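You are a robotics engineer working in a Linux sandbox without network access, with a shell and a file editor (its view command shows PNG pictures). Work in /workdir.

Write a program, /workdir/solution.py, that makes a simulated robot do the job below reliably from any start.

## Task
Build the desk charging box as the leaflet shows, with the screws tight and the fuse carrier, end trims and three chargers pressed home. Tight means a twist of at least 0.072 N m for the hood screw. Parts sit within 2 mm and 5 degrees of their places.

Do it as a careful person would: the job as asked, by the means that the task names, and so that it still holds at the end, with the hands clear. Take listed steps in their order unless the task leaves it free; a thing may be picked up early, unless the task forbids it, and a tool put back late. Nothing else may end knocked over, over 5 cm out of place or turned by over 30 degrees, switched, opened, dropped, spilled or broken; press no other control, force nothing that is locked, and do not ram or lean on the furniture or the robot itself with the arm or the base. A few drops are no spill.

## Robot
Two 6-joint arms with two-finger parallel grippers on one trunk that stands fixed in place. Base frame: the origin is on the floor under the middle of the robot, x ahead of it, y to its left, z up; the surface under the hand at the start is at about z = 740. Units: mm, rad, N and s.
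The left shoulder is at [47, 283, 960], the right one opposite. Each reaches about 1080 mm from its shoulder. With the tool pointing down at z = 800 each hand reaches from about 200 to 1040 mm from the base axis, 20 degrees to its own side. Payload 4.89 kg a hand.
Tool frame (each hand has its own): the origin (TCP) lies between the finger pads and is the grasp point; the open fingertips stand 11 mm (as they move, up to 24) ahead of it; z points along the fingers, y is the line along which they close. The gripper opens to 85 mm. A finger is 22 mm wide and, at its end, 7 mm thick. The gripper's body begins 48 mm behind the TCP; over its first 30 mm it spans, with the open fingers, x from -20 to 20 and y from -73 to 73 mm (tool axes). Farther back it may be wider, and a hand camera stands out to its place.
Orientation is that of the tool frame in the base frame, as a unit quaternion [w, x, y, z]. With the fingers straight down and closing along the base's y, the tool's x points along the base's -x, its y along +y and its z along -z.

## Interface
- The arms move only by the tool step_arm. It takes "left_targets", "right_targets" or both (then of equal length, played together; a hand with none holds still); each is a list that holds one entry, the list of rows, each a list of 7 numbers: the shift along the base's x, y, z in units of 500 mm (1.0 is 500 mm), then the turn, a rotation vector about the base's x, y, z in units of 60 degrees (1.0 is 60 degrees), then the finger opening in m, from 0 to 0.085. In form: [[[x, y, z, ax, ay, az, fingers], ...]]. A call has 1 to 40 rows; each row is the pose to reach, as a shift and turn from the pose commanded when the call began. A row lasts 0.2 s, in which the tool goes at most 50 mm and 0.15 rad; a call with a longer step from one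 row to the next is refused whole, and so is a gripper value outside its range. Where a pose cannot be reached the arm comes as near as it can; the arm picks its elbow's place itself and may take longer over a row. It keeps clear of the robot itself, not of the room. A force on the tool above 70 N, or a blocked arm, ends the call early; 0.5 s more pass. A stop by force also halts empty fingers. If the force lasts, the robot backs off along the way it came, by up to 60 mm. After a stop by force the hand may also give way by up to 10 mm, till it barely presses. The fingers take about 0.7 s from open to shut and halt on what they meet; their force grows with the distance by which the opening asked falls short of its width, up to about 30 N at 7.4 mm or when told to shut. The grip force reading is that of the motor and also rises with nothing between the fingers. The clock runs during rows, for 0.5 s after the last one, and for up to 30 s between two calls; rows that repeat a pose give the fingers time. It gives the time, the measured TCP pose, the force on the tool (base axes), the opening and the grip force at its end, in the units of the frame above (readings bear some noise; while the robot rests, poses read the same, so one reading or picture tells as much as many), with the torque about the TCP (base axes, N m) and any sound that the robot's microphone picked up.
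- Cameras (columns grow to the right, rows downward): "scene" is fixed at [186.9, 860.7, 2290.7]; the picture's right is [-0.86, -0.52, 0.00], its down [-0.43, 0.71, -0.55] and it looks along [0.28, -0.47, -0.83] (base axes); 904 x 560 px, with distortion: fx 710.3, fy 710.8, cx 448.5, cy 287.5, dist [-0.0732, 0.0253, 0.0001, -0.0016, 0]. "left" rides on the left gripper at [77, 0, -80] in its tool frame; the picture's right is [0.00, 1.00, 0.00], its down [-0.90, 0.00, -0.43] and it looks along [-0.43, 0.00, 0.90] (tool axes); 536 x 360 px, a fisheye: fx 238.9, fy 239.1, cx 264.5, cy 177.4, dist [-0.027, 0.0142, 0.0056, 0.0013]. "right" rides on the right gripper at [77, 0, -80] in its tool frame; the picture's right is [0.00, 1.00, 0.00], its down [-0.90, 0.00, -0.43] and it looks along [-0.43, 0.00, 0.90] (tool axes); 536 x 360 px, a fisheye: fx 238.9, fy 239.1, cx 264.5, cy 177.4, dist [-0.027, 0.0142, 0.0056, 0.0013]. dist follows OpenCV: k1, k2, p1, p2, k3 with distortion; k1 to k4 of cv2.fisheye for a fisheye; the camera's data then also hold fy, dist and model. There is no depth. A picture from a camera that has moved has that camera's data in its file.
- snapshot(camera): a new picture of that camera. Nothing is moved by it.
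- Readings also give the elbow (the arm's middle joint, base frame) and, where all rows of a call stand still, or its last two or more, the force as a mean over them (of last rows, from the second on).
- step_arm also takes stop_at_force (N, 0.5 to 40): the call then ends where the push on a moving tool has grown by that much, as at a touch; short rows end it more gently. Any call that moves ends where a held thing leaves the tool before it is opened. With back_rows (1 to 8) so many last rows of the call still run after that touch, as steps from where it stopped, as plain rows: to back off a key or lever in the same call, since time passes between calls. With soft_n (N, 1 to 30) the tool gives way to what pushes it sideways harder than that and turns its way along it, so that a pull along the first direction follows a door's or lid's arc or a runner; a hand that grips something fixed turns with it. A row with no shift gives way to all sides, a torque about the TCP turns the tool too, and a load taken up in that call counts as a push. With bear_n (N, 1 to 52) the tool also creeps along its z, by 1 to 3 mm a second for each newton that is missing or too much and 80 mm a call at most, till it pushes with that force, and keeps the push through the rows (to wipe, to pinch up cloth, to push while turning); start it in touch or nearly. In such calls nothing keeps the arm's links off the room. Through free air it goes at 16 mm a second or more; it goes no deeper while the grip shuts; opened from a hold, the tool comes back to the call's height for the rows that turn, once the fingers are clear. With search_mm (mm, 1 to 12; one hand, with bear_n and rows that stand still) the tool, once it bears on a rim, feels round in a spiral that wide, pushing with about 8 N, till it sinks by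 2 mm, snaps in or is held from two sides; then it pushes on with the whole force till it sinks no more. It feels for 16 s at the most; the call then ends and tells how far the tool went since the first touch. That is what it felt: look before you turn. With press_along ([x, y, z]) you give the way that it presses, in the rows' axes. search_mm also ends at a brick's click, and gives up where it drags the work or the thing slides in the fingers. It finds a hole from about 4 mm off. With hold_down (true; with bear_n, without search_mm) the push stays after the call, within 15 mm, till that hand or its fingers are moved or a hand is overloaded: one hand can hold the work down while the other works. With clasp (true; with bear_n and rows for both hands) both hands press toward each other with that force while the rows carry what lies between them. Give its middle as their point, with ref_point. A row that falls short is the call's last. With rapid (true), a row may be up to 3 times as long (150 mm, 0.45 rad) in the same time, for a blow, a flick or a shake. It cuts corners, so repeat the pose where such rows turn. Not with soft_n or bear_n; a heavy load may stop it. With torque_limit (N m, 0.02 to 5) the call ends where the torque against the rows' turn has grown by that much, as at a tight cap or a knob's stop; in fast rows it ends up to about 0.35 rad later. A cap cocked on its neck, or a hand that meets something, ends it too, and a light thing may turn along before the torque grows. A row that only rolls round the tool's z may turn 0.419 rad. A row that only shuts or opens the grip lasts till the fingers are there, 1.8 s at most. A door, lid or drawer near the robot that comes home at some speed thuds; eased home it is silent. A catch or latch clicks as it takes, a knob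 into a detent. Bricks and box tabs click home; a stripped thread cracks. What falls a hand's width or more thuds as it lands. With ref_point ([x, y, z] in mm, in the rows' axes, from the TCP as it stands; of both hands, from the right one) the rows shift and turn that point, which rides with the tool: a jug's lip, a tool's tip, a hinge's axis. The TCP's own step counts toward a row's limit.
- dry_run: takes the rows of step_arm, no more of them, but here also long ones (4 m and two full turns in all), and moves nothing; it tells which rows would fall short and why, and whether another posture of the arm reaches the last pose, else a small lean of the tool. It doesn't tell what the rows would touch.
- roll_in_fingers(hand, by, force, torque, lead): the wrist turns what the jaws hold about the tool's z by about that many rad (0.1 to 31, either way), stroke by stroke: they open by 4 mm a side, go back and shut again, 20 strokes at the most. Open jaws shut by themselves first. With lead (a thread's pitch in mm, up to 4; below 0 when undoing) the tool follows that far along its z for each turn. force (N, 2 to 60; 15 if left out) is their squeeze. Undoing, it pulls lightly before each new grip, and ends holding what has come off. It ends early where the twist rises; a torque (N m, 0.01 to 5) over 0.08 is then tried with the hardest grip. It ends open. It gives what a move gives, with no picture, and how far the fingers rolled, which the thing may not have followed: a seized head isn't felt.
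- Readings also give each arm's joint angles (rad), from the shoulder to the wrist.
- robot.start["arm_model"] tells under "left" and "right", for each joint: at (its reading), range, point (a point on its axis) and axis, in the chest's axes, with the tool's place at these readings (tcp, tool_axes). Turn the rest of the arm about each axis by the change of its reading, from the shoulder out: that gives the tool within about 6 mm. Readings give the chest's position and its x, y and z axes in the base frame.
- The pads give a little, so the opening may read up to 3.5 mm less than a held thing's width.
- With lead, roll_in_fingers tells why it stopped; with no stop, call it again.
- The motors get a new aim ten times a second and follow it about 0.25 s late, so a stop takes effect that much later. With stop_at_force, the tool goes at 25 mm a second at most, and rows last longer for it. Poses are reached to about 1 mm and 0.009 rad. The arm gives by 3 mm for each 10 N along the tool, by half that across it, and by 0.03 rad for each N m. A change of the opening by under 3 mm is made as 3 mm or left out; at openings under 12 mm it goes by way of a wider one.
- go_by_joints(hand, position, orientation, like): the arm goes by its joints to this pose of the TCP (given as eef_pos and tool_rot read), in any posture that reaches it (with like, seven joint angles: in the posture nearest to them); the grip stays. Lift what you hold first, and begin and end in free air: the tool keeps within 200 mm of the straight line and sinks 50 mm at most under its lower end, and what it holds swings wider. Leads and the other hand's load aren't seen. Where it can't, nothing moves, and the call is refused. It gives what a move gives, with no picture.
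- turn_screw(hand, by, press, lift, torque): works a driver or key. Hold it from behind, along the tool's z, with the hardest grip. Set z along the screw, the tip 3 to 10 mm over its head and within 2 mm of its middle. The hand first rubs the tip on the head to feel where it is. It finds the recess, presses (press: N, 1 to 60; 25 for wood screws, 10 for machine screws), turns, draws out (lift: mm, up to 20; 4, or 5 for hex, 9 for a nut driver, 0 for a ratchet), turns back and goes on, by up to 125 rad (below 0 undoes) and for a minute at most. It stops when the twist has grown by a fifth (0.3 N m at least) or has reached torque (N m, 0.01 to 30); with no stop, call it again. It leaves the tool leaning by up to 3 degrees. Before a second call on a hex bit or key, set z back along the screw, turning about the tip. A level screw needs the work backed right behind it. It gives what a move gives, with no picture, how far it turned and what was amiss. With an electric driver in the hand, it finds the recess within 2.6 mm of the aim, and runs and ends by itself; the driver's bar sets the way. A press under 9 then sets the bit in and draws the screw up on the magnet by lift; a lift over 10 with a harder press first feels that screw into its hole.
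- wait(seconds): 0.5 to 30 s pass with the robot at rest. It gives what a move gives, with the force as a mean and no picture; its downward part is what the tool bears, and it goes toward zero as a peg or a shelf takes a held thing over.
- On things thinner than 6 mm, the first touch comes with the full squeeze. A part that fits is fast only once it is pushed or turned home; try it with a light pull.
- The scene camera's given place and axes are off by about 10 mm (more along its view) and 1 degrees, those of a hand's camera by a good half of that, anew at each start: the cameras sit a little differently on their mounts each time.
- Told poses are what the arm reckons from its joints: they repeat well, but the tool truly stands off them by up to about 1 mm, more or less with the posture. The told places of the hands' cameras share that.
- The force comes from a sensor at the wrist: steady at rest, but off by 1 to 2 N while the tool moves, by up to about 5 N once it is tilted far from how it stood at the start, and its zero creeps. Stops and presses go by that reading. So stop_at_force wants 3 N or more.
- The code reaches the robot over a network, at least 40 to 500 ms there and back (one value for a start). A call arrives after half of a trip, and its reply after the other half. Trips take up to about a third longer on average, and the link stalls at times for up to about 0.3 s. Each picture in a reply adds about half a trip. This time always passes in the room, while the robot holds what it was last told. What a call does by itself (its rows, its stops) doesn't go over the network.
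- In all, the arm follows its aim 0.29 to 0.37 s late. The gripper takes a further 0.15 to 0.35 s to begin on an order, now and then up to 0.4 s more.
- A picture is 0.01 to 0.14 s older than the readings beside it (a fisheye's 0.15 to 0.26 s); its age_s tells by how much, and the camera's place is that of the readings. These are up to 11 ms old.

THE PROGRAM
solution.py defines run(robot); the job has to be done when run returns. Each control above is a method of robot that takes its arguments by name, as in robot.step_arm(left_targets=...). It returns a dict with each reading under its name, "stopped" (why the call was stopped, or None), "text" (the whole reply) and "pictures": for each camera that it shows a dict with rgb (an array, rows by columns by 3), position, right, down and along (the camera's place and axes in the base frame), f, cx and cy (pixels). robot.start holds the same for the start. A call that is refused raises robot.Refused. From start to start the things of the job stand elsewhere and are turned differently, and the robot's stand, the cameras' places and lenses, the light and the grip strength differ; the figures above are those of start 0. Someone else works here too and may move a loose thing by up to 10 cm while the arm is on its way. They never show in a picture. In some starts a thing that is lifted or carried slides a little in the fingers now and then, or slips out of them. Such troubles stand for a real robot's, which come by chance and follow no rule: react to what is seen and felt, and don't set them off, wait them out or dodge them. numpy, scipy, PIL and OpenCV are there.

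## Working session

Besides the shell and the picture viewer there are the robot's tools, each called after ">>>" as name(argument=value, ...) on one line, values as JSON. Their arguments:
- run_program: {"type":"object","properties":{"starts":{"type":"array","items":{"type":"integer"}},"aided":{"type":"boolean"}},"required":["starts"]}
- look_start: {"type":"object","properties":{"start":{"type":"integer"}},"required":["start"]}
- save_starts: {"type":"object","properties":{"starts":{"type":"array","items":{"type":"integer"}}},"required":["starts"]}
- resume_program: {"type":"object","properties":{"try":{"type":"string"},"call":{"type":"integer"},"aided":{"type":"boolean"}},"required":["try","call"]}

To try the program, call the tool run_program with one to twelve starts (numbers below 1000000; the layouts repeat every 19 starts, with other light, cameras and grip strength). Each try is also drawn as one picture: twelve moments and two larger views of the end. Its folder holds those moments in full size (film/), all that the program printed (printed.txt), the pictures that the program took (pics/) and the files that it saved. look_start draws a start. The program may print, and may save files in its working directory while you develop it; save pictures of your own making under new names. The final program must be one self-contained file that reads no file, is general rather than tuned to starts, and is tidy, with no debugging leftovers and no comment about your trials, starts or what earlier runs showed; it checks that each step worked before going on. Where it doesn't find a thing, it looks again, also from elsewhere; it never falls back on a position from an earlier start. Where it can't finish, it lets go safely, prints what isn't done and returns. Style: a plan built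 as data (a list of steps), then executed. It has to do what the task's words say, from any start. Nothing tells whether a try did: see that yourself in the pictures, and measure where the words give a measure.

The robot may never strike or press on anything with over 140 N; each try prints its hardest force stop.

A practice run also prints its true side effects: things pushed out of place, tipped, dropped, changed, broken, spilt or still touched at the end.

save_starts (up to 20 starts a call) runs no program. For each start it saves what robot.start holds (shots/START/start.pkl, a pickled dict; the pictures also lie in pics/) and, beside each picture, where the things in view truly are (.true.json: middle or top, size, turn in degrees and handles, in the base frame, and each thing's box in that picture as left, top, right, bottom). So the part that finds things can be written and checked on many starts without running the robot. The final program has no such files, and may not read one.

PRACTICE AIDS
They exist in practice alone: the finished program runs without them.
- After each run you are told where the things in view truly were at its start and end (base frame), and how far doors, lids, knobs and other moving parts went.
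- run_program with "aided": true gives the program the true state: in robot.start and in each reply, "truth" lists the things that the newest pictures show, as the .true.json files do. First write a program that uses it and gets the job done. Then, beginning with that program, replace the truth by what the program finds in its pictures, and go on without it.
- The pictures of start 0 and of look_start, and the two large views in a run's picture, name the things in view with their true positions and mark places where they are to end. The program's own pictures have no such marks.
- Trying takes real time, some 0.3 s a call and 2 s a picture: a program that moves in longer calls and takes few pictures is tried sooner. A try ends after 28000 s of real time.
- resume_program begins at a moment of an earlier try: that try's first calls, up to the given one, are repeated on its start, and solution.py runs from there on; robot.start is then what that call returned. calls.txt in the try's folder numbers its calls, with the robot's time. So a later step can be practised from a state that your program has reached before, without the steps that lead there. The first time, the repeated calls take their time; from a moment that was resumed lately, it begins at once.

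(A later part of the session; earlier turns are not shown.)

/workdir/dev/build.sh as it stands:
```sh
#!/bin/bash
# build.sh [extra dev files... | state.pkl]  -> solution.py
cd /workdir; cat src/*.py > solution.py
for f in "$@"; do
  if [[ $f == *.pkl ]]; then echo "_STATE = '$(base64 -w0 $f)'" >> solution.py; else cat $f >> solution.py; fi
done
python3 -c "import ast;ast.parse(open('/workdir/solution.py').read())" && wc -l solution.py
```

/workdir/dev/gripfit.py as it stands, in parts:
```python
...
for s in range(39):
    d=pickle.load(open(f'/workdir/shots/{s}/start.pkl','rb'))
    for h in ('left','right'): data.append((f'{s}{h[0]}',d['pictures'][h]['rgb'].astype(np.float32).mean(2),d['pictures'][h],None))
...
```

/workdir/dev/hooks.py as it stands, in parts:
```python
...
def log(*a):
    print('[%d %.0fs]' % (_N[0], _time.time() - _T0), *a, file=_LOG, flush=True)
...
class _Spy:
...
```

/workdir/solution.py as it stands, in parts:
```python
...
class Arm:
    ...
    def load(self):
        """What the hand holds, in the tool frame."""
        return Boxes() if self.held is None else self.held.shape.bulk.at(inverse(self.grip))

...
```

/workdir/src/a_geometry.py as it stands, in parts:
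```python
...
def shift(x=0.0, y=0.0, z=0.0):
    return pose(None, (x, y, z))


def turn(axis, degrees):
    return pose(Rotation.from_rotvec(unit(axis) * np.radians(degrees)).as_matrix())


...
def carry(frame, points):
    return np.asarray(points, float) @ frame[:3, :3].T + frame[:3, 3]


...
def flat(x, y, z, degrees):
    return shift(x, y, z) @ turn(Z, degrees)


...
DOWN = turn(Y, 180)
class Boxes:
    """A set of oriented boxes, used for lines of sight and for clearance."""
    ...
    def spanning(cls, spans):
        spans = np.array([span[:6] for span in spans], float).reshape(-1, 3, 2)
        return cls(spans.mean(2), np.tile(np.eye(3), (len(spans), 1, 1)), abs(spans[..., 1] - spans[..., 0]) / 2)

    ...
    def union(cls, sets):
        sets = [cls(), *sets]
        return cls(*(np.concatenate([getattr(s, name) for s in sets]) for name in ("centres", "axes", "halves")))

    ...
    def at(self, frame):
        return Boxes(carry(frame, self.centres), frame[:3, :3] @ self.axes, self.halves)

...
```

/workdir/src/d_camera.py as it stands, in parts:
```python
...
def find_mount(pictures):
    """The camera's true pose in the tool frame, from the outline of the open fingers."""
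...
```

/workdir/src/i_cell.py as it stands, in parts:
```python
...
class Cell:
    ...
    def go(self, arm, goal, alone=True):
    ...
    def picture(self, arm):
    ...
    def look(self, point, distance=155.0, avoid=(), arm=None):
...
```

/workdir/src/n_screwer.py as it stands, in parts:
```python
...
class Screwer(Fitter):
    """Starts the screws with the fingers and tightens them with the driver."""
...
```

```bash
cd /workdir; cat dev/hooks.py dev/e3.py dev/e1base.py dev/lib.py dev/col.py dev/lg.sh; cat dev/e1.py
```

```text
# ======== dev hooks
import time as _time, pickle as _pickle, traceback as _tb, os as _os
np.set_printoptions(suppress=True, linewidth=200, precision=2)
_T0 = _time.time(); _N = [0, 0]; _LOG = open('log.txt', 'w'); _TRUTH = {}
def log(*a):
    print('[%d %.0fs]' % (_N[0], _time.time() - _T0), *a, file=_LOG, flush=True)
def desc(T): return '%s y%.1f t%.1f' % (T[:3, 3].round(1), heading(T), tilt(T))
def rel(A, B):
    r = inverse(A) @ B; return '%s %s' % (r[:3, 3].round(2), np.degrees(rotation_vector(r)).round(1))
class _Spy:
    def __init__(s, r): s._r = r; s.start = r.start; s.Refused = r.Refused
    def __getattr__(s, k):
        f = getattr(s._r, k)
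        def g(**kw):
            o = f(**kw); _N[0] += 1; s.last = o
            if o.get('truth'): s.truth = o['truth']
            if k == 'snapshot': return o
            h = kw.get('hand') or ('left' if 'left_targets' in kw else 'right' if 'right_targets' in kw else None)
            opt = {a: b for a, b in kw.items() if not a.endswith('_targets')}
            n = len(kw[h + '_targets'][0]) if k == 'step_arm' else ''
            extra = [l for l in o['text'].split('\n') if l and not l.startswith(('left_', 'right_', 'chest', 'time', 'truth')) and 'joints allow' not in l]
            hs = [h] if h else ['left', 'right']
            log('   ', k, n, opt or '', *['%s %s F%s M%s w%s g%s' % (h[0], o[h + '_eef_pos'], o[h + '_wrist_force'], o[h + '_wrist_torque'], o[h + '_gripper_width'], o[h + '_grasp_force']) for h in hs if h + '_eef_pos' in o], 't', o.get('time'), ('STOP ' + str(o['stopped'])) if o['stopped'] else '', ' | '.join(extra)[:600])
            return o
        return g
_picture = Cell.picture
def _pic(self, arm):
    v = _picture(self, arm); v.n = _N[1]; _N[1] += 1
    p = dict(v.picture); p['rgb'] = None
    _pickle.dump(dict(pic=p, png=cv2.imencode('.png', v.picture['rgb'])[1], tool=v.tool, mount=arm.mount, white=arm.white, hand=arm.name, screens=vars(v.screens), opening=arm.opening,
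        things=[(t.kind, t.place) for t in self.lying()], held=[(a.held.kind, a.tool @ inverse(a.grip)) for a in self.arms if a.held is not None], truth=getattr(self.robot, 'truth', None), call=_N[0]), open('w%03d.pkl' % v.n, 'wb'))
    log('    picture', v.n, arm.name)
    return v
Cell.picture = _pic
_STATE = None
def snap(c, **extra):
    idx = lambda t: None if t is None else c.things.index(t)
    d = dict(things=[{k: v for k, v in vars(t).items() if k != 'views'} for t in c.things], room=vars(c.room),
        arms=[dict(mount=a.mount, white=a.white, asked=a.asked, held=idx(a.held), grip=a.grip, width=a.width) for a in c.arms],
        start={k: c.robot.start[k] for k in ('arm_model', 'chest position')}, extra=extra, call=_N[0],
        more={k: v for k, v in vars(c).items() if k not in ('robot', 'left', 'right', 'arms', 'things', 'room') and k in getattr(c, 'SAVED', ())})
    _pickle.dump(d, open('state_%04d.pkl' % _N[0], 'wb')); log('snap', _N[0], extra)
def restore(robot, cls):
    import base64
    d = _pickle.loads(base64.b64decode(_STATE)); robot.start = {**d['start'], **robot.start}; _N[0] = d['call']
    c = cls(robot); c.room = Boxes(**d['room']); c.things = [Thing(**t) for t in d['things']]; vars(c).update(d.get('more', {}))
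    for a, s in zip(c.arms, d['arms']):
        vars(a).update(s); a.held = None if s['held'] is None else c.things[s['held']]
    c.extra = d['extra']
    return c


def tr(robot, key): return [(t['centre'], t.get('tilt')) for t in robot.truth if key in t['name']]
def patch_state(c):
    c.front = 400
    c.things = [t for t in c.things if t.kind != 'rack'] + [Thing('tray', flat(763, -362, 740, -.3))]
    c.room = c.room.only(np.arange(7) != 5); c.one('stand').place = flat(933, -310, 740, 0)
def run(robot):
    robot = _Spy(robot); c = restore(robot, Screwer); patch_state(c)
    try:
        for t in c.fitted(): t.seat = shift(*t.seat[:3, 3].round(1))
        c.one('fuse carrier').seat = shift(FUSE_BAY, 0, 21.7); c.one('driver').place = flat(933, -310, 740, -1); c.place_box(c.one('foot').place)
        c.things += [Thing('screw', flat(689, y, 752, 0)) for y in (-282, -316, -350)] + [Thing('screw', flat(651, -459, 743.5, 125) @ turn(Y, 78) @ shift(z=-8))]
        S = c.all('screw'); H = [shift(x, y, 35) for x, y in ((178, 15), (178, -15), (-160, 15), (-160, -15))]
        for s, h in zip(S, H):
            c.start_screw(s, h); c.picture(c.right); log('DONE', tr(robot, 'hood screw')); snap(c)
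        c.take_driver(S); home = inverse(c.one('stand').place) @ c.one('driver').place; snap(c)
        for s, h in zip(S, H):
            try: c.tighten(s, h)
            except Trouble as e: log(e)
            c.picture(c.right); log('TIGHT', tr(robot, 'hood screw'))
        snap(c); c.put_driver_back(home); c.picture(c.right); log(tr(robot, 'driver')); snap(c)
        for t, x in zip(c.all('trim'), POSTS):
            c.fit(t, shift(x, 0, 47), c.one('hood'), 7, True); c.press(t, 38); c.picture(c.right); log(tr(robot, 'trim')); snap(c)
        for t, x, m in zip(c.all('charger'), BAYS[1:4], sorted(c.all('socket'), key=lambda t: t.seat[0, 3])):
            c.fit(t, shift(x, 0, 29), m, 20, True); c.press(t, 38); c.picture(c.right); log(tr(robot, 'charger')); snap(c)
        c.park(c.right); c.park(c.left)
    except Exception:
        log(_tb.format_exc()); print(_tb.format_exc()[-600:])
    snap(c)

def known0(c):
    add = lambda k, T: c.things.append(Thing(k, T))
    add('foot', flat(672.4, 4.7, 740, -94.1)); add('hood', flat(933.4, -15, 752, -90))
    for k, x in (('green', 797), ('brown', 833), ('blue', 869)): add(k + ' bar', flat(x, -15, 762, -90))
    add('switch', flat(744.4, 365.2, 752, -91)); add('socket', flat(676.5, 358.9, 752, -128)); add('socket', flat(924.5, 361.5, 752, -175)); add('usb', flat(770, 297.7, 752, 105))
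    for k, p in (('socket', (918, 203, 768)), ('fuse block', (685, 438, 761)), ('fuse carrier', (797, 226, 756))): add(k, shift(*p) @ shift(*-SHAPES[k].middle))
    for y in (-302, -397): add('trim', flat(746, y, 752, 0))
    for y in (-294.5, -362.5, -430.5): add('charger', flat(826, y, 754, -90))
    add('driver', flat(933, -310, 740, -3)); add('stand', flat(932.5, -309, 740, 0)); add('rack', flat(688.9, -332.7, 752, -.4))
    c.room = Boxes.union([c.room, Boxes.spanning([(0, 2000, -800, -665, 700, 2000), (1200, 1300, -900, 900, 700, 2000)]),
        Boxes.spanning([(-137, 137, -102, 102, 0, 12)]).at(flat(798, 333.5, 740, 2.9)), Boxes.spanning([(780, 986, -210, 180, 740, 752), (664, 870, -467, -257, 740, 752)]),
        Boxes.spanning([(0, 10, -215, 215, 0, 330)]).at(shift(986, -15, 740) @ turn(Y, 15))])

def setup(robot):
    c = Hands(robot)
    for a in c.arms:
        p = robot.start['pictures'][a.name]; a.mount = find_mount([p])
    c.left.white = np.array([140., 142, 136]); c.right.white = np.array([157., 156, 148])
    return c

def examine(c, t, arm=None):
    t.views = c.look_round(t.centre, 2, arm=arm); o = c.screens(t); old = t.place
    if t.shape.radius < 50: sc, t.place = search(t.shape, t.centre, t.views, o)
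    else: t.place = refine(t.shape, t.place, t.views, o, ON_TABLE); sc = support(t.shape, t.place, t.views, o)
    log('examine', t.kind, '%.2f' % sc, desc(t.place))

def fetch(c, t, targets, slant=1):
    examine(c, t)
    best = []
    for target in targets:
        for h in c.holds_for(t, target, slant):
            for p in c.picks(t, [h.arm], [h.grasp]): best.append((p.cost + h.cost, p, h, target))
    if best:
        _, p, h, target = min(best, key=lambda b: b[0]); log('direct', p.arm.name, p.grasp.width, desc(p.grasp.tool), p.play, h.play)
        c.take(t, p); log('hold', c.check_hold(p.arm), rel(p.grasp.tool, p.arm.grip)); return h, target
    for p in c.picks(t, c.arms, grasps_of(t.kind))[:60]:
        for target in targets:
            for h in [h for h in c.holds_for(t, target, slant) if h.arm is not p.arm][:8]:
                m = c.meeting(t, p.arm, p.grasp.tool, p.grasp.width, h)
                if m is not None:
                    log('handover', p.arm.name, p.grasp.width, desc(p.grasp.tool), 'to', h.grasp.width, desc(h.grasp.tool), 'at', desc(m))
                    c.take(t, p); log('hold', c.check_hold(p.arm), rel(p.grasp.tool, p.arm.grip))
                    c.hand_over(p.arm, h, m); log('hold', c.check_hold(h.arm), rel(h.grasp.tool, h.arm.grip)); return h, target
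    raise Trouble('no way')

def fit(c, t, seat, engage, press=0, ref=None, slant=1):
    foot = c.one('foot'); seats = [seat @ w for w in t.shape.twins]; targets = [foot.place @ s for s in seats]
    h, target = fetch(c, t, targets, slant); seat = inverse(foot.place) @ target; arm = h.arm
    c.go(arm, moved(foot.place @ seat @ arm.grip, Z * (engage + 22)))
    for up in (engage + 3, None):
        v = c.picture(arm); g0 = arm.grip; sc = c.check_hold(arm, v)
        r = ref or foot; old = r.place
        oth = Boxes.union([c.screens(r), t.shape.boxes.at(v.tool @ inverse(arm.grip))])
        r.place = refine(r.shape, r.place, [v], oth, (5,5,.1,.0005,.0005,.1))
        log('hover: hold %.2f' % sc, rel(g0, arm.grip), 'ref %.2f' % support(r.shape, r.place, [v], oth), rel(old, r.place), desc(r.place))
        if ref: foot.place = r.place @ inverse(r.seat)
        for x in c.things:
            if x.seat is not None: x.place = foot.place @ x.seat
        goal = foot.place @ seat @ arm.grip
        arm.slide(moved(goal, Z * (engage + 3)), pace=10); arm.settle(moved(goal, Z * (engage + 3)))
    f0 = arm.rest()
    arm.slide(moved(goal, -Z * 4), pace=2, stop_at_force=5); log('first touch above seat', (arm.tool[:3, 3] - goal[:3, 3]).round(1), arm.rest() - f0)
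    for n in ((8, 16, 24, 32) if press else (8,)):
        arm.send([arm.tool] * 10, bear_n=n); log('bear', n, (arm.tool[:3, 3] - goal[:3, 3]).round(1), arm.force - f0)
    c.picture(arm)
    c.let_go(arm, h.play); t.seat = seat
    v = c.picture(arm); T = refine(t.shape, foot.place @ seat, [v], c.screens(t), (2, 2, 5, .03, .03, .03)); t.place = foot.place @ seat
    snap(c); log('FITTED', t.kind, rel(t.place, T), 'truth', [(x['centre'], x['yaw'], x['tilt']) for x in c.robot.truth if np.linalg.norm(np.array(x['centre']) - t.centre) < 15])

"""loads src/*.py into one namespace, plus offline helpers"""
import glob, pickle, os, json, time
for _f in sorted(glob.glob('/workdir/src/*.py')):
    exec(compile(open(_f).read(), _f, 'exec'))
log=print
def rel(A, B):
    r = inverse(A) @ B; return '%s %s' % (r[:3, 3].round(2), np.degrees(rotation_vector(r)).round(1))
from PIL import Image, ImageDraw
np.set_printoptions(suppress=True, linewidth=170, precision=2)
def tile(ims, cols, out='/workdir/pics/a.png'):
    ims=[Image.fromarray(i) if isinstance(i,np.ndarray) else i for i in ims]
    w=max(i.size[0] for i in ims);h=max(i.size[1] for i in ims)
    W=Image.new('RGB',(w*cols,h*((len(ims)+cols-1)//cols)))
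    for i,im in enumerate(ims): W.paste(im,((i%cols)*w,(i//cols)*h))
    W.save(out)
def q2R(q): return Rotation.from_quat([q[1], q[2], q[3], q[0]]).as_matrix()
def table_white(pics):
    px=np.concatenate([p['rgb'][20:200:3,90:440:3].reshape(-1,3) for p in pics]).astype(float)
    ch=px/px.sum(1,keepdims=True).clip(1); ok=(abs(ch-1/3).max(1)<0.06)&(px.mean(1)>70)
    return np.median(px[ok],0)
def old_views(run):
    V=[pickle.load(open(f,'rb')) for f in sorted(glob.glob(f'/workdir/runs/{run}/v*.pkl'))]
    out=[None]*len(V)
    for h in ('left','right'):
        ids=[i for i,v in enumerate(V) if v['cam']==h]
        if not ids: continue
        m=find_mount([V[i]['pic'] for i in ids[:4]]); w=table_white([V[i]['pic'] for i in ids])
        for i in ids:
            p=V[i]['pic']; R=Rotation.from_matrix(np.column_stack([p['right'],p['down'],p['along']])).as_matrix()@MOUNT[:3,:3].T
            T=pose(R,V[i]['p']); out[i]=View(p,T,m,w,gripper_boxes(85).grown(1).at(T)); out[i].truth=V[i]['truth']; out[i].hand=h
    return out
class Zoom:
    def __init__(s, view, P, half, size=420, gain=1, gamma=1, up=None):
        w=unit(np.asarray(P,float)-view.eye); r=unit(np.cross(w,up if up is not None else (Z if abs(w[2])<.97 else X))); u=np.cross(r,w)
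        s.view=view; s.P=np.asarray(P,float); s.r=r; s.u=u; s.w=w; s.k=size/2/half; s.size=size
        t=(np.arange(size)+.5-size/2)/s.k; G=s.P+t[None,:,None]*r-t[:,None,None]*u; uv=view.project(G).astype(np.float32)
        im=cv2.remap(view.image,uv[...,0],uv[...,1],cv2.INTER_CUBIC)
        s.im=Image.fromarray((255*np.clip(im*gain/255,0,1)**gamma).astype(np.uint8)); s.d=ImageDraw.Draw(s.im)
    def px(s,Q):
        d=np.asarray(Q,float)-s.view.eye; q=s.view.eye+d*((s.P-s.view.eye)@s.w/(d@s.w))[...,None]-s.P
        return np.stack([q@s.r,-q@s.u],-1)*s.k+s.size/2
    def shape(s,shape,T,others=None,col=(0,255,0)):
        for x,y in s.px(carry(T,Edges(shape,T,s.view,others).points)): s.d.rectangle([x-1,y-1,x,y],fill=col)
        return s
    def text(s,t): s.d.text((3,3),str(t),fill=(255,255,0)); return s
def ortho(view,T,xr,yr,k=8,gain=1,gamma=1,step=5,label=''):
    xs=np.arange(xr[0],xr[1],1/k)+.5/k; ys=np.arange(yr[1],yr[0],-1/k)-.5/k
    G=carry(T,np.stack(np.broadcast_arrays(xs[None],ys[:,None],0.),-1)); uv=view.project(G).astype(np.float32)
    im=Image.fromarray((255*np.clip(cv2.remap(view.image,uv[...,0],uv[...,1],cv2.INTER_CUBIC)*gain/255,0,1)**gamma).astype(np.uint8)); d=ImageDraw.Draw(im,'RGBA')
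    for x in np.arange(np.ceil(xr[0]/step)*step,xr[1],step): u=(x-xr[0])*k; d.line([(u,0),(u,len(ys))],fill=(255,255,0,45)); d.text((u+1,0),'%g'%x,fill=(255,255,0,255))
    for y in np.arange(np.ceil(yr[0]/step)*step,yr[1],step): v=(yr[1]-y)*k; d.line([(0,v),(len(xs),v)],fill=(255,255,0,45)); d.text((0,v+1),'%g'%y,fill=(255,255,0,255))
    d.text((30,12),label,fill=(0,255,255,255)); return im
def desc(T): return 'p %s yaw %.1f tilt %.1f'%(T[:3,3].round(1),heading(T),tilt(T))
def load_view(run,n):
    d=pickle.load(open(glob.glob(f'/workdir/runs/{run}*')[0]+f'/w{n:03d}.pkl' if not os.path.isdir(f'/workdir/runs/{run}') else f'/workdir/runs/{run}/w{n:03d}.pkl','rb')); p=d['pic']; p['rgb']=cv2.imdecode(d['png'],1)
    v=View(p,d['tool'],d['mount'],d['white'],Boxes(**d['screens'])); v.d=d; v.n=n; v.picture=p; return v
def load_views(run):
    r=run if os.path.isdir(f'/workdir/runs/{run}') else os.path.basename(glob.glob(f'/workdir/runs/{run}*')[0])
    return [load_view(r,n) for n in range(len(glob.glob(f'/workdir/runs/{r}/w*.pkl')))]
def offline(state, cls=None, start=None):
    d=pickle.load(open(state,'rb')); s=int(state.split('_start')[1].split('/')[0]) if start is None else start
    class R: start=pickle.load(open(f'/workdir/shots/{s%19}/start.pkl','rb'))
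    c=(cls or Fitter)(R); c.room=Boxes(**d['room']); c.things=[Thing(**t) for t in d['things']]; vars(c).update(d.get('more', {}))
    for a,st in zip(c.arms,d['arms']):
        vars(a).update(st); a.held=None if st['held'] is None else c.things[st['held']]
        a.tool=c.home(a); a.joints=a.solve(a.tool)
    return c
def draw_screw(z,T,col=(0,255,0)):
    n=z.size; yy,xx=np.mgrid[:n,:n]; m=np.zeros((n,n),np.uint8)
    for b,(x,y) in zip(BEADS,z.px(carry(T,BEADS[:,:3]))): m|=((xx-x)**2+(yy-y)**2<(b[3]*z.k)**2)
    for cnt in cv2.findContours(m,cv2.RETR_LIST,cv2.CHAIN_APPROX_NONE)[0]:
        for x,y in cnt[::3,0]: z.d.point((int(x),int(y)),fill=col)
    return z
from lib import *
NAME={'charging box foot':'foot','green busbar':'green bar','brown busbar':'brown bar','blue busbar':'blue bar','fuse block':'fuse block','switch module':'switch','socket module':'socket','usb module':'usb','window hood':'hood','fuse carrier':'fuse carrier','hood screw':'screw','end trim':'trim','cube charger':'charger'}
def truths(V):
    out={}
    for v in V:
        for t in (v.truth or []) if v else []:
            if t['name'] in NAME: out[(t['name'],*np.round(np.array(t['centre'][:2])/3))]=t
    return list(out.values())
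if __name__=='__main__':
    D={}
    for run in ['004_start0']+[f'006_start{s}' for s in (1,2,3,5,6,8,10,11,12,13,15,17)]:
        V=[v for v in old_views(run) if v]; print(run,V[0].white,V[-1].white)
        for t in truths(V):
            if t['tilt']>1: continue
            k=NAME[t['name']]; s=SHAPES[k]; T=flat(*t['centre'],t['yaw'])@shift(*-s.middle)
            vs=sorted(V,key=lambda v:np.linalg.norm(v.eye-t['centre'])+1e4*(not v.sees(np.array([t['centre']]))[0]))[:5]
            if k!='screw': T=refine(s,T,vs,slack=(2,2,1,.01,.01,.03),reaches=(2,1.5))
            for v in vs:
                P=carry(T,s.skin); ok=v.sees(P)&(((v.eye-P)*(s.normals@T[:3,:3].T)).sum(1)/np.linalg.norm(v.eye-P,axis=1)>.35)&~s.boxes.at(T).hide(v.eye,carry(T,s.skin+.3*s.normals))
                c=v.colours(P[ok])
                for i,n in enumerate(s.colours):
                    m=s.tints[ok]==i
                    if m.any(): D.setdefault(n+'/'+k,[]).append(np.c_[c[m],s.normals[ok][m,2]])
            if k=='green bar':
                for v in V[:22]:
                    P=carry(T,np.c_[np.random.uniform(-180,180,200),np.random.uniform(-12,90,200),np.full(200,-10)]); P=P[abs(carry(inverse(T),P)[:,0])>150]; P=P[v.sees(P)]
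                    D.setdefault('wood',[]).append(np.c_[v.colours(P),np.ones(len(P))])
                    P=carry(T,np.c_[np.random.uniform(-600,600,200),np.random.uniform(-300,-260,200),np.full(200,-22)]); P=P[v.sees(P)]
                    D.setdefault('table',[]).append(np.c_[v.colours(P),np.ones(len(P))])
    D={k:np.concatenate(v) for k,v in D.items()}; pickle.dump(D,open('col.pkl','wb'))
    for k in sorted(D):
        for nm,m in (('top',D[k][:,3]>.5),('side',D[k][:,3]<.5)):
            if m.sum()<20: continue
            c=np.log(D[k][m,:3]+.04); q=lambda a:np.percentile(a,[10,50,90])
            print('%-18s %-4s'%(k,nm),'max',q(D[k][m,:3].max(1)),'r-g',q(c[:,0]-c[:,1]),'g-b',q(c[:,1]-c[:,2]))
#!/bin/bash
f=$(ls -d /workdir/runs/$1* | head -1)/log.txt
grep -v "^\[[0-9]* [0-9]*s\]     \(step_arm\|picture\|wait\|settle\)" $f | cut -c1-${2:-200}

def known0(c):
    add = lambda k, T: c.things.append(Thing(k, T))
    add('foot', flat(672.4, 4.7, 740, -94.1)); add('hood', flat(933.4, -15, 752, -90))
    for k, x in (('green', 797), ('brown', 833), ('blue', 869)): add(k + ' bar', flat(x, -15, 762, -90))
    add('switch', flat(744.4, 365.2, 752, -91)); add('socket', flat(676.5, 358.9, 752, -128)); add('socket', flat(924.5, 361.5, 752, -175)); add('usb', flat(770, 297.7, 752, 105))
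    for k, p in (('socket', (918, 203, 768)), ('fuse block', (685, 438, 761)), ('fuse carrier', (797, 226, 756))): add(k, shift(*p) @ shift(*-SHAPES[k].middle))
    for y in (-302, -397): add('trim', flat(746, y, 752, 0))
    for y in (-294.5, -362.5, -430.5): add('charger', flat(826, y, 754, -90))
    add('driver', flat(933, -310, 740, -3)); add('stand', flat(932.5, -309, 740, 0)); add('rack', flat(688.9, -332.7, 752, -.4))
    c.room = Boxes.union([c.room, Boxes.spanning([(0, 2000, -800, -665, 700, 2000), (1200, 1300, -900, 900, 700, 2000)]),
        Boxes.spanning([(-137, 137, -102, 102, 0, 12)]).at(flat(798, 333.5, 740, 2.9)), Boxes.spanning([(780, 986, -210, 180, 740, 752), (664, 870, -467, -257, 740, 752)]),
        Boxes.spanning([(0, 10, -215, 215, 0, 330)]).at(shift(986, -15, 740) @ turn(Y, 15))])

def setup(robot):
    c = Hands(robot)
    for a in c.arms:
        p = robot.start['pictures'][a.name]; a.mount = find_mount([p])
    c.left.white = np.array([140., 142, 136]); c.right.white = np.array([157., 156, 148])
    return c

def examine(c, t, arm=None):
    t.views = c.look_round(t.centre, 2, arm=arm); o = c.screens(t); old = t.place
    if t.shape.radius < 50: sc, t.place = search(t.shape, t.centre, t.views, o)
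    else: t.place = refine(t.shape, t.place, t.views, o, ON_TABLE); sc = support(t.shape, t.place, t.views, o)
    log('examine', t.kind, '%.2f' % sc, desc(t.place))

def fetch(c, t, targets, slant=1):
    examine(c, t)
    best = []
    for target in targets:
        for h in c.holds_for(t, target, slant)[:16]:
            for p in c.picks(t, [h.arm], [h.grasp]): best.append((p.cost + h.cost, p, h, target))
    if best:
        _, p, h, target = min(best, key=lambda b: b[0]); log('direct', p.arm.name, p.grasp.width, desc(p.grasp.tool), p.play, h.play)
        c.take(t, p); log('hold', c.check_hold(p.arm), rel(p.grasp.tool, p.arm.grip)); return h, target
    for p in c.picks(t, c.arms, grasps_of(t.kind))[:60]:
        for target in targets:
            for h in [h for h in c.holds_for(t, target, slant) if h.arm is not p.arm][:8]:
                m = c.meeting(t, p.arm, p.grasp.tool, p.grasp.width, h)
                if m is not None:
                    log('handover', p.arm.name, p.grasp.width, desc(p.grasp.tool), 'to', h.grasp.width, desc(h.grasp.tool), 'at', desc(m))
                    c.take(t, p); log('hold', c.check_hold(p.arm), rel(p.grasp.tool, p.arm.grip))
                    c.hand_over(p.arm, h, m); log('hold', c.check_hold(h.arm), rel(h.grasp.tool, h.arm.grip)); return h, target
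    raise Trouble('no way')

def fit(c, t, seat, engage, press=0, ref=None):
    foot = c.one('foot'); seats = [seat @ w for w in t.shape.twins]; targets = [foot.place @ s for s in seats]
    h, target = fetch(c, t, targets); seat = inverse(foot.place) @ target; arm = h.arm
    c.go(arm, moved(foot.place @ seat @ arm.grip, Z * (engage + 22)))
    for up in (engage + 3, None):
        v = c.picture(arm); g0 = arm.grip; sc = c.check_hold(arm, v)
        r = ref or foot; old = r.place
        oth = Boxes.union([c.screens(r), t.shape.boxes.at(v.tool @ inverse(arm.grip))])
        r.place = refine(r.shape, r.place, [v], oth, ON_TABLE)
        log('hover: hold %.2f' % sc, rel(g0, arm.grip), 'ref %.2f' % support(r.shape, r.place, [v], oth), rel(old, r.place), desc(r.place))
        if ref: foot.place = r.place @ inverse(r.seat)
        for x in c.things:
            if x.seat is not None: x.place = foot.place @ x.seat
        goal = foot.place @ seat @ arm.grip
        arm.slide(moved(goal, Z * (engage + 3)), pace=10); arm.settle(moved(goal, Z * (engage + 3)))
    f0 = arm.rest()
    arm.slide(moved(goal, -Z * 4), pace=2, stop_at_force=5); log('first touch above seat', (arm.tool[:3, 3] - goal[:3, 3]).round(1), arm.rest() - f0)
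    for n in ((8, 16, 24, 32) if press else (8,)):
        arm.send([arm.tool] * 10, bear_n=n); log('bear', n, (arm.tool[:3, 3] - goal[:3, 3]).round(1), arm.force - f0)
    c.picture(arm)
    c.let_go(arm, h.play); t.seat = seat
    v = c.picture(arm); T = refine(t.shape, foot.place @ seat, [v], c.screens(t), (2, 2, 5, .03, .03, .03)); t.place = foot.place @ seat
    log('FITTED', t.kind, rel(t.place, T), 'truth', [(x['centre'], x['yaw'], x['tilt']) for x in c.robot.truth if np.linalg.norm(np.array(x['centre']) - t.centre) < 15])

def run(robot):
    robot = _Spy(robot); c = setup(robot); known0(c)
    try:
        for k in ('green', 'brown', 'blue'): fit(c, c.one(k + ' bar'), shift(34, LANES[k], 8), 7)
        fit(c, c.one('fuse block'), shift(FUSE_BAY, 0, 8), 7)
        fit(c, c.one('fuse carrier'), shift(FUSE_BAY, 0, 20), 14, 1)
        for t, x in zip([c.one('switch'), *c.all('socket'), c.one('usb')], BAYS): fit(c, t, shift(x, 0, 8), 20)
        fit(c, c.one('hood'), shift(9, 0, 8), 44)
    except Exception:
        log(_tb.format_exc()); print(_tb.format_exc()[-600:])
    _pickle.dump([(t.kind, t.place, t.seat) for t in c.things], open('things.pkl', 'wb'))
```

```bash
cd /workdir; grep -n "^\[78[0-9] \|^\[77[6-9] " runs/027_start0/log.txt | cut -c1-330; ls runs; ls runs/027_start0 | head -30; cat shots/0/pics/*scene*.true.json | head -c 1500
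```

```text
646:[776 625s]     step_arm 16  r [857.9, -431.4, 847.3] F[0.6, -1.1, 0.1] M[0.15, 0.09, 0.02] w84.8 g0.2 t 1368.8  
647:[777 626s]     picture 83 right
648:[778 628s]     step_arm 20  r [817.9, -423.5, 852.5] F[-0.1, -1.0, -0.5] M[0.17, -0.02, 0.01] w84.8 g0.2 t 1373.8  
649:[779 629s]     step_arm 2  r [815.1, -424.0, 853.3] F[-0.1, -0.6, -0.8] M[0.11, 0.0, 0.02] w84.8 g0.0 t 1375.0  
650:[780 630s]     picture 84 right
651:[780 631s] examine charger 0.86 [ 825.1 -429.9  754.3] y-90.5 t1.0
652:[780 631s] take charger right 44.0 [ 0.   0.  46.1] y-0.0 t180.0 7.0
653:[781 633s]     step_arm 10  r [825.7, -431.3, 865.2] F[0.4, -0.9, -0.6] M[0.14, 0.07, 0.02] w58.0 g0.0 t 1379.4  
654:[782 634s]     picture 85 right
655:[782 634s]   confirm 0.78 [-0.36 -0.11 -0.03] [-0.  -0.  -0.3]
656:[783 634s]     step_arm 2  r [826.0, -430.7, 830.1] F[-0.1, -0.4, 0.1] M[0.06, -0.03, 0.04] w58.0 g0.0 t 1380.7  
657:[783 634s]     settle [ 0.4  0.1 -0.3]
658:[784 635s]     step_arm 7 {'stop_at_force': 5} r [825.8, -430.8, 800.6] F[-0.1, -0.5, 0.2] M[0.09, -0.01, 0.04] w58.0 g0.1 t 1382.8  
659:[785 637s]     step_arm 3  r [825.8, -430.8, 800.8] F[0.0, -0.8, 0.1] M[0.14, 0.01, 0.04] w44.0 g29.8 t 1385.3  
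660:[786 638s]     step_arm 4  r [825.6, -430.6, 835.9] F[-0.2, -0.3, -1.3] M[0.05, -0.02, 0.03] w44.0 g29.5 t 1386.8  
661:[787 638s]     picture 86 right
662:[787 638s]   in hand 0.68 [ 1.31  0.01 -0.03] [-0.1 -0.7  0. ]
663:[788 639s]     step_arm 14  r [824.7, -427.6, 889.6] F[-0.1, -0.2, 0.1] M[0.04, -0.02, 0.04] w6.4 g2.2 t 1388.3 STOP stopped in row 4 (right hand): the held thing left the tool; the commanded pose is now the measured one stopped in row 4 (right hand): the held thing left the tool; the commanded pose is now the measured one
664:[788 639s] Traceback (most recent call last):
677:[788 639s] snap 788 {}
002_start1
003_start1
004_start0
006_start1
006_start10
006_start11
006_start12
006_start13
006_start15
006_start17
006_start2
006_start3
006_start5
006_start6
006_start8
007_start0
008_start0
009_start0
010_start0
011_start0
012_start0
013_start0
014_start0
015_start0
016_start0
017_start0
018_start0
019_start0
020_start0
021_start0
022_start0
023_start0
024_start0
025_start0
026_start0
027_start0
calls.txt
film
film.png
log.txt
pics
printed.txt
solution.py
state_0428.pkl
state_0456.pkl
state_0482.pkl
state_0541.pkl
state_0556.pkl
state_0623.pkl
state_0633.pkl
state_0670.pkl
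state_0703.pkl
state_0738.pkl
state_0773.pkl
state_0788.pkl
w000.pkl
w001.pkl
w002.pkl
w003.pkl
w004.pkl
w005.pkl
w006.pkl
w007.pkl
w008.pkl
w009.pkl
w010.pkl
{"time_s": 0.0, "things": [{"name": "charging box foot", "centre": [672.0, 4.0, 762.0], "size": [392.0, 68.0, 44.0], "yaw": -94.0, "tilt": 0, "foot_top_z": [740.0, 784.0], "box": [404, 236, 513, 358]}, {"name": "green busbar", "centre": [797.0, -15.0, 767.0], "size": [253.0, 5.0, 10.0], "yaw": -90.0, "tilt": 0, "foot_top_z": [762.0, 772.0], "box": [396, 279, 413, 301]}, {"name": "brown busbar", "centre": [833.0, -15.0, 771.0], "size": [253.0, 5.0, 18.0], "yaw": -90.0, "tilt": 0, "foot_top_z": [762.0, 780.0], "box": [384, 269, 402, 295]}, {"name": "blue busbar", "centre": [869.0, -15.0, 771.0], "size": [253.0, 5.0, 18.0], "yaw": -90.0, "tilt": 0, "foot_top_z": [762.0, 780.0], "box": [373, 241, 408, 288]}, {"name": "fuse block", "centre": [685.0, 438.0, 761.0], "size": [38.0, 45.0, 26.0], "yaw": -110.0, "tilt": 22, "foot_top_z": [739.0, 783.0], "box": [345, 413, 371, 440]}, {"name": "switch module", "centre": [744.0, 365.0, 774.0], "size": [45.0, 45.0, 45.0], "yaw": -91.0, "tilt": 0, "foot_top_z": [752.0, 797.0], "box": [341, 373, 369, 402]}, {"name": "socket module", "centre": [676.0, 358.0, 772.0], "size": [45.0, 45.0, 41.0], "yaw": -128.0, "tilt": 0, "foot_top_z": [752.0, 793.0], "box": [369, 385, 393, 413]}, {"name": "socket module", "centre": [924.0, 361.0, 772.0], "size": [45.0, 45.0, 41.0], "yaw": -175.0, "tilt": 0, "foot_top_z": [752.0, 793.0], "box": [281, 336, 309, 364]}, {"name": "socket module", "centre": [918.0, 203.0, 768.0], "size": [45.0, 45.0, 41.0], "yaw": -79
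```

View /workdir/shots/11/pics/000_scene.png

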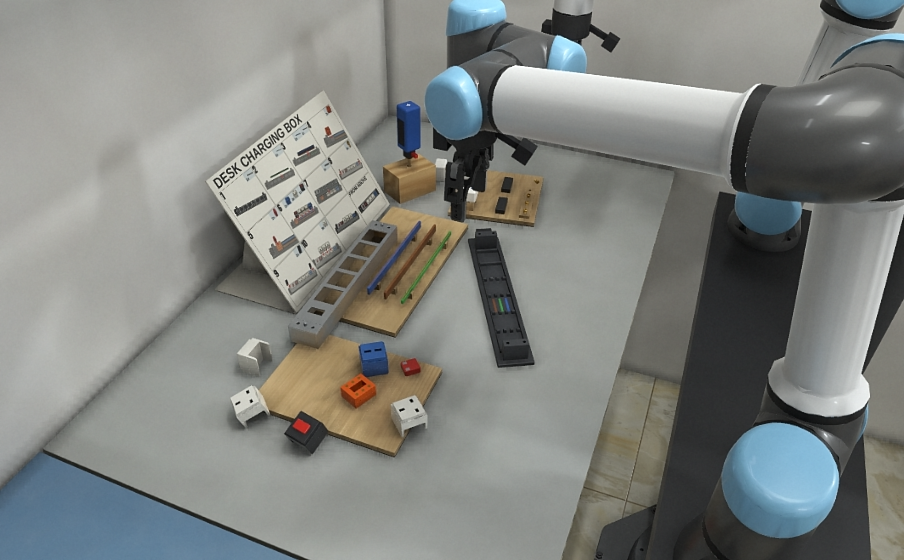

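```bash
cd /workdir; cat runs/006_start11/solution.py | head -60; cat > dev/t4.py <<'E'
from lib import *
import sys
# room relation to things over all layouts
for s in range(19):
    T=pickle.load(open(f'/workdir/shots/all{s}.pkl','rb'))
    g=[t for t in T if t['name']=='green busbar'][0]
    print(s, g['centre'], g['yaw'], sorted({t['name'] for t in T}-{'green busbar','brown busbar','blue busbar','charging box foot','fuse block','switch module','socket module','usb module','window hood','fuse carrier','hood screw','end trim','cube charger'}), [(np.subtract(t['centre'],g['centre']).round().tolist(),t['yaw'],t['tilt']) for t in T if t['name'] in('brown busbar','blue busbar','window hood')])
E
cd dev; python3 t4.py
```

```text
import numpy as np, pickle, time
from scipy.spatial.transform import Rotation as Rot

DOWN = np.diag([-1.0, 1.0, -1.0])
def Rz(a): return Rot.from_euler('z', a, degrees=True).as_matrix()
def Ry(a): return Rot.from_euler('y', a, degrees=True).as_matrix()
def Rx(a): return Rot.from_euler('x', a, degrees=True).as_matrix()
def q2R(q): return Rot.from_quat([q[1], q[2], q[3], q[0]]).as_matrix()

class X:
    def __init__(s, robot):
        s.r = robot; s.last = robot.start; s.n = 0
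        s.p = {h: np.array(robot.start[h + '_eef_pos']) for h in ('left', 'right')}
        s.R = {h: q2R(robot.start[h + '_tool_rot']) for h in ('left', 'right')}
        s.g = {h: robot.start[h + '_gripper_width'] for h in ('left', 'right')}
    def move(s, h, p=None, R=None, g=None, step=45, hold=1, **kw):
        p = s.p[h] if p is None else np.array(p, float); R = s.R[h] if R is None else R
        g = min(85, s.g[h] if g is None else g)
        d = p - s.p[h]; w = Rot.from_matrix(R @ s.R[h].T).as_rotvec()
        n = int(max(1, np.ceil(np.linalg.norm(d) / step), np.ceil(np.linalg.norm(w) / 0.14)))
        rows = [list(d * min(1, k / n) / 500) + list(w * min(1, k / n) / (np.pi / 3)) + [g / 1000] for k in range(1, n + 1 + hold)]
        t = time.time()
        o = s.r.step_arm(**{h + '_targets': [rows]}, **kw)
        s.last = o; s.p[h] = p; s.R[h] = R; s.g[h] = g
        print(h, 'to', p.round(1), '->', o[h + '_eef_pos'], 'F', o[h + '_wrist_force'], 'w', o[h + '_gripper_width'], 'stop', o['stopped'], 't', o['time'], 'real %.1f' % (time.time() - t), list(o.get('pictures', {})))
        dev = np.linalg.norm(np.array(o[h + '_eef_pos']) - p)
        if o['stopped'] or dev > 2.5:
            print([l for l in o['text'].split('\n') if not l.startswith(('left_', 'right_', 'chest', 'time'))])
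        if kw.get('keep') is None:
            s.p[h] = np.array(o[h + '_eef_pos']); s.R[h] = q2R(o[h + '_tool_rot'])
        return o
    def snap(s, cam, name=None):
        t = time.time()
        o = s.r.snapshot(camera=cam)
        rec = dict(pic=o['pictures'][cam], cam=cam, truth=o.get('truth'), name=name)
        if cam != 'scene':
            rec['p'] = s.last[cam + '_eef_pos']; rec['q'] = s.last[cam + '_tool_rot']; rec['w'] = s.last[cam + '_gripper_width']; rec['j'] = s.last[cam + '_joint angles']
        pickle.dump(rec, open('v%03d.pkl' % s.n, 'wb'))
        print('snap', s.n, cam, name, 'real %.1f' % (time.time() - t))
        s.n += 1
        return o
    def look(s, h, target, dist, yaw=0, pitch=0, name=None):
        """camera axis through target; pitch 0: tool straight down"""
        R = Rz(yaw) @ Ry(pitch) @ DOWN
        along = R @ np.array([-0.43, 0, 0.903])
        p = np.array(target) - along * dist - R @ np.array([77, 0, -80.])
        if p[2] < 805: p = p - along * (805 - p[2]) / -along[2]
        s.move(h, p, R, hold=2)
        return s.snap(h, name)
def run(robot):
    x = X(robot)
    x.move('right', [640, -400, 1060]); x.snap('right', 'survey')
    x.move('left', [640, 400, 1060]); x.snap('left', 'survey')
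    for h, sg in (('left', 1), ('right', -1)):
        for p in ([820, 400, 1030], [820, 150, 1030], [660, 100, 1040]):
            x.move(h, [p[0], p[1] * sg, p[2]], DOWN, hold=2); x.snap(h, 'survey')
        t = [t for t in x.snap(h, 'survey')['truth'] if t['name'] == 'charging box foot'][0]['centre']
        for yaw, pitch, d in ((0, 0, 230), (0, 25, 230), (80, 10, 230), (150, 20, 260), (0, -20, 260), (-80, 10, 230)):
            x.look(h, [t[0], t[1] + sg * 60, 750], d, yaw * sg, pitch, 'cal')
        x.move(h, [640, 400 * sg, 1060], DOWN)
0 [797.0, -15.0, 767.0] -90.0 [] [([36.0, 0.0, 4.0], -90.0, 0), ([72.0, 0.0, 4.0], -90.0, 0), ([136.0, 0.0, 8.0], -90.0, 0)]
1 [697.0, -15.0, 767.0] -90.0 [] [([36.0, 0.0, 4.0], -90.0, 0), ([72.0, 0.0, 4.0], -90.0, 0), ([136.0, 0.0, 8.0], -90.0, 0)]
2 [747.0, 35.0, 767.0] -90.0 [] [([36.0, 0.0, 4.0], -90.0, 0), ([72.0, 0.0, 4.0], -90.0, 0), ([136.0, 0.0, 8.0], -90.0, 0)]
3 [747.0, -65.0, 767.0] -90.0 [] [([36.0, 0.0, 4.0], -90.0, 0), ([72.0, 0.0, 4.0], -90.0, 0), ([136.0, 0.0, 8.0], -90.0, 0)]
4 [787.0, -72.0, 767.0] -92.0 [] [([36.0, -1.0, 4.0], -92.0, 0), ([72.0, -3.0, 4.0], -92.0, 0), ([136.0, -5.0, 8.0], -92.0, 0)]
5 [697.0, 85.0, 767.0] -90.0 [] [([36.0, 0.0, 4.0], -90.0, 0), ([72.0, 0.0, 4.0], -90.0, 0), ([136.0, 0.0, 8.0], -90.0, 0)]
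6 [697.0, -15.0, 767.0] -90.0 [] [([36.0, 0.0, 4.0], -90.0, 0), ([72.0, 0.0, 4.0], -90.0, 0), ([136.0, 0.0, 8.0], -90.0, 0)]
7 [747.0, -65.0, 767.0] -90.0 [] [([36.0, 0.0, 4.0], -90.0, 0), ([72.0, 0.0, 4.0], -90.0, 0), ([136.0, 0.0, 8.0], -90.0, 0)]
8 [697.0, 85.0, 767.0] -90.0 [] [([36.0, 0.0, 4.0], -90.0, 0), ([72.0, 0.0, 4.0], -90.0, 0), ([136.0, 0.0, 8.0], -90.0, 0)]
9 [747.0, -65.0, 767.0] -90.0 [] [([36.0, 0.0, 4.0], -90.0, 0), ([72.0, 0.0, 4.0], -90.0, 0), ([126.0, -18.0, 8.0], 90.0, 0)]
10 [847.0, 85.0, 767.0] -90.0 [] [([36.0, 0.0, 4.0], -90.0, 0), ([72.0, 0.0, 4.0], -90.0, 0), ([136.0, 0.0, 8.0], -90.0, 0)]
11 [697.0, -65.0, 767.0] -90.0 [] [([36.0, 0.0, 4.0], -90.0, 0), ([72.0, 0.0, 4.0], -90.0, 0), ([127.0, 107.0, 8.0], -88.0, 0)]
12 [697.0, -15.0, 767.0] -90.0 [] [([36.0, 0.0, 4.0], -90.0, 0), ([72.0, 0.0, 4.0], -90.0, 0), ([136.0, 0.0, 8.0], -90.0, 0)]
13 [797.0, -65.0, 767.0] -90.0 [] [([36.0, 0.0, 4.0], -90.0, 0), ([72.0, 0.0, 4.0], -90.0, 0), ([136.0, 0.0, 8.0], -90.0, 0)]
14 [747.0, 35.0, 767.0] -90.0 [] [([36.0, 0.0, 4.0], -90.0, 0), ([72.0, 0.0, 4.0], -90.0, 0), ([136.0, 0.0, 8.0], -90.0, 0)]
15 [747.0, -115.0, 767.0] -90.0 [] [([36.0, 0.0, 4.0], -90.0, 0), ([72.0, 0.0, 4.0], -90.0, 0), ([136.0, 0.0, 8.0], -90.0, 0)]
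16 [791.0, 76.0, 767.0] -89.0 [] [([36.0, 0.0, 4.0], -89.0, 0), ([72.0, 1.0, 4.0], -89.0, 0), ([136.0, 2.0, 8.0], -89.0, 0)]
17 [797.0, 35.0, 767.0] -90.0 [] [([36.0, 0.0, 4.0], -90.0, 0), ([72.0, 0.0, 4.0], -90.0, 0), ([138.0, 58.0, 8.0], 92.0, 0)]
18 [793.0, -5.0, 767.0] -90.0 [] [([36.0, 1.0, 4.0], -90.0, 0), ([72.0, 1.0, 4.0], -90.0, 0), ([136.0, 1.0, 8.0], -90.0, 0)]
```

```bash
cd /workdir; cat > dev/t4.py <<'E'
from lib import *
P={h:[] for h in ('left','right')}
for s in range(39):
    S=pickle.load(open(f'/workdir/shots/{s}/start.pkl','rb'))
    for h in P: P[h].append([*S[h+'_eef_pos'],*S[h+'_tool_rot'],S[h+'_gripper_width']])
for h in P: print(h,np.min(P[h],0),np.max(P[h],0))
R={}
for s in range(19):
    T=pickle.load(open(f'/workdir/shots/all{s}.pkl','rb'))
    g=[t for t in T if t['name']=='green busbar'][0]
    for t in T: R.setdefault(t['name'],[]).append([*np.subtract(t['centre'],g['centre']),*t['centre']])
    print(s,[(np.subtract(t['centre'],g['centre'])[:2].round().astype(int).tolist(),int(t['centre'][2]),t['tilt']) for t in T if t['name']=='hood screw' and t['tilt']>5], len([t for t in T if t['name']=='hood screw']))
for k,v in R.items(): print(k,np.min(v,0),np.max(v,0))
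E
cd dev; python3 t4.py
```

```text
left [379.8  79.1 985.4  -0.   -0.    1.   -0.   85. ] [ 705.6  625.4 1089.8    0.     0.     1.     0.    85.3]
right [ 484.  -471.2  982.8   -0.    -0.     1.    -0.    85. ] [ 705.8 -181.4 1090.3    0.     0.     1.     0.    85.3]
0 [([-146, -444], 743, 78)] 4
1 [([-17, -279], 755, 78), ([-21, -324], 755, 78), ([-115, -471], 743, 78)] 4
2 [([-118, -420], 756, 77), ([-14, -336], 756, 77)] 4
3 [([-13, -469], 743, 78), ([-16, -259], 756, 77)] 4
4 [([-134, -316], 743, 78), ([-98, -392], 755, 78)] 4
5 [([-139, -466], 743, 78)] 4
6 [([-103, -444], 755, 78), ([-140, -259], 743, 78), ([-18, -280], 755, 78)] 4
7 [([-10, -446], 756, 77)] 4
8 [([54, -222], 743, 78), ([-140, -286], 748, 180), ([-102, -426], 756, 77)] 4
9 [([-143, -258], 743, 78), ([-150, -455], 743, 78)] 4
10 [([-19, -294], 756, 77), ([-80, -318], 756, 77), ([-72, -458], 747, 113)] 4
11 [([-108, -431], 755, 78)] 4
12 [([75, -225], 743, 78), ([-78, -262], 756, 77), ([-15, -463], 743, 78)] 4
13 [] 4
14 [([-10, -298], 756, 77), ([-108, -421], 756, 77)] 4
15 [([-5, -462], 743, 78)] 4
16 [([41, -221], 748, 180), ([-54, -325], 756, 77), ([-134, -390], 743, 78)] 4
17 [([-13, -295], 756, 77), ([-44, -333], 756, 77), ([-105, -435], 756, 77)] 4
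18 [] 1
charging box foot [-210.  -31.   -5.  520.  -97.  762.] [-88.  44.  -5. 678. 120. 762.]
green busbar [   0.    0.    0.  697. -115.  767.] [  0.   0.   0. 847.  85. 767.]
brown busbar [  36.   -1.    4.  733. -115.  771.] [ 36.   1.   4. 883.  85. 771.]
blue busbar [  72.   -3.    4.  769. -115.  771.] [ 72.   1.   4. 919.  85. 771.]
fuse block [-162.  250.   -8.  575.  235.  759.] [103. 471.  -2. 900. 547. 765.]
switch module [-97. 237.  -4. 650. 268. 763.] [145. 516.   7. 866. 592. 774.]
socket module [-133.  214.   -5.  564.  171.  762.] [181. 478.   5. 949. 529. 772.]
usb module [-141.  163.   -7.  576.   98.  760.] [  5. 312.   5. 795. 396. 772.]
window hood [ 126.  -18.    8.  824. -115.  775.] [138. 107.   8. 983.  93. 775.]
fuse carrier [-143.  211.  -21.  558.  139.  746.] [  3. 318.  -9. 797. 371. 758.]
hood screw [-150. -471.  -24.  557. -577.  743.] [  75. -221.   -7.  832. -137.  760.]
end trim [ -70. -402.   -9.  632. -495.  758.] [ -36. -261.   -9.  811. -200.  758.]
cube charger [  13. -413.   11.  710. -410.  778.] [  36. -267.   11.  827. -192.  778.]
```

```bash
cd /workdir; cat > dev/e4.py <<'E'


def run(robot):
    robot = _Spy(robot); c = Screwer(robot)
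    try:
        for a in c.arms: a.mount = find_mount([robot.start['pictures'][a.name]])
        table = c.room
        c.room = Boxes.union([table, Boxes.spanning([(500, 2000, -900, 900, 700, 966), (890, 2000, -900, 900, 700, 1100), (0, 2000, -900, -565, 700, 2000)])])
        seen = {}
        for arm, ys in ((c.right, (-400, -130)), (c.left, (470, 170))):
            for x, y, pitch in ((630, ys[0], 0), (780, ys[0], -15), (780, ys[1], -15), (630, ys[1], 0)):
                c.go(arm, shift(x, y, 1010) @ turn(Y, pitch) @ DOWN); c.picture(arm)
                seen.update({t['name']: t for t in robot.truth})
        g = seen['green busbar']; G = flat(*g['centre'][:2], 740, g['yaw'] + 90)
        c.room = Boxes.union([table, Boxes.spanning([(403, 600, -900, 900, -40, 1200), (-900, 900, -900, -650, -40, 1200), (-300, 300, -600, 600, 0, 60), (80, 190, -400, -240, 0, 230)]).at(G),
            Boxes.spanning([(0, 10, -215, 215, 0, 330)]).at(G @ shift(189) @ turn(Y, 15))])
        for dx, dy in ((-60, -70), (-60, 70), (50, 70), (50, -70)):
            try: c.look(carry(G, (-34 + dx, -345 + dy, 12)), 215, arm=c.right)
            except Trouble as e: log(e)
    except Exception:
        log(_tb.format_exc()); print(_tb.format_exc()[-600:])
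E
dev/build.sh dev/hooks.py dev/e4.py; (for i in $(seq 1 40); do sleep 5; ps aux --sort=-%cpu | head -4 | cut -c1-160; uptime; done > /tmp/mon.txt 2>&1 &)
```

```text
2075 solution.py
```

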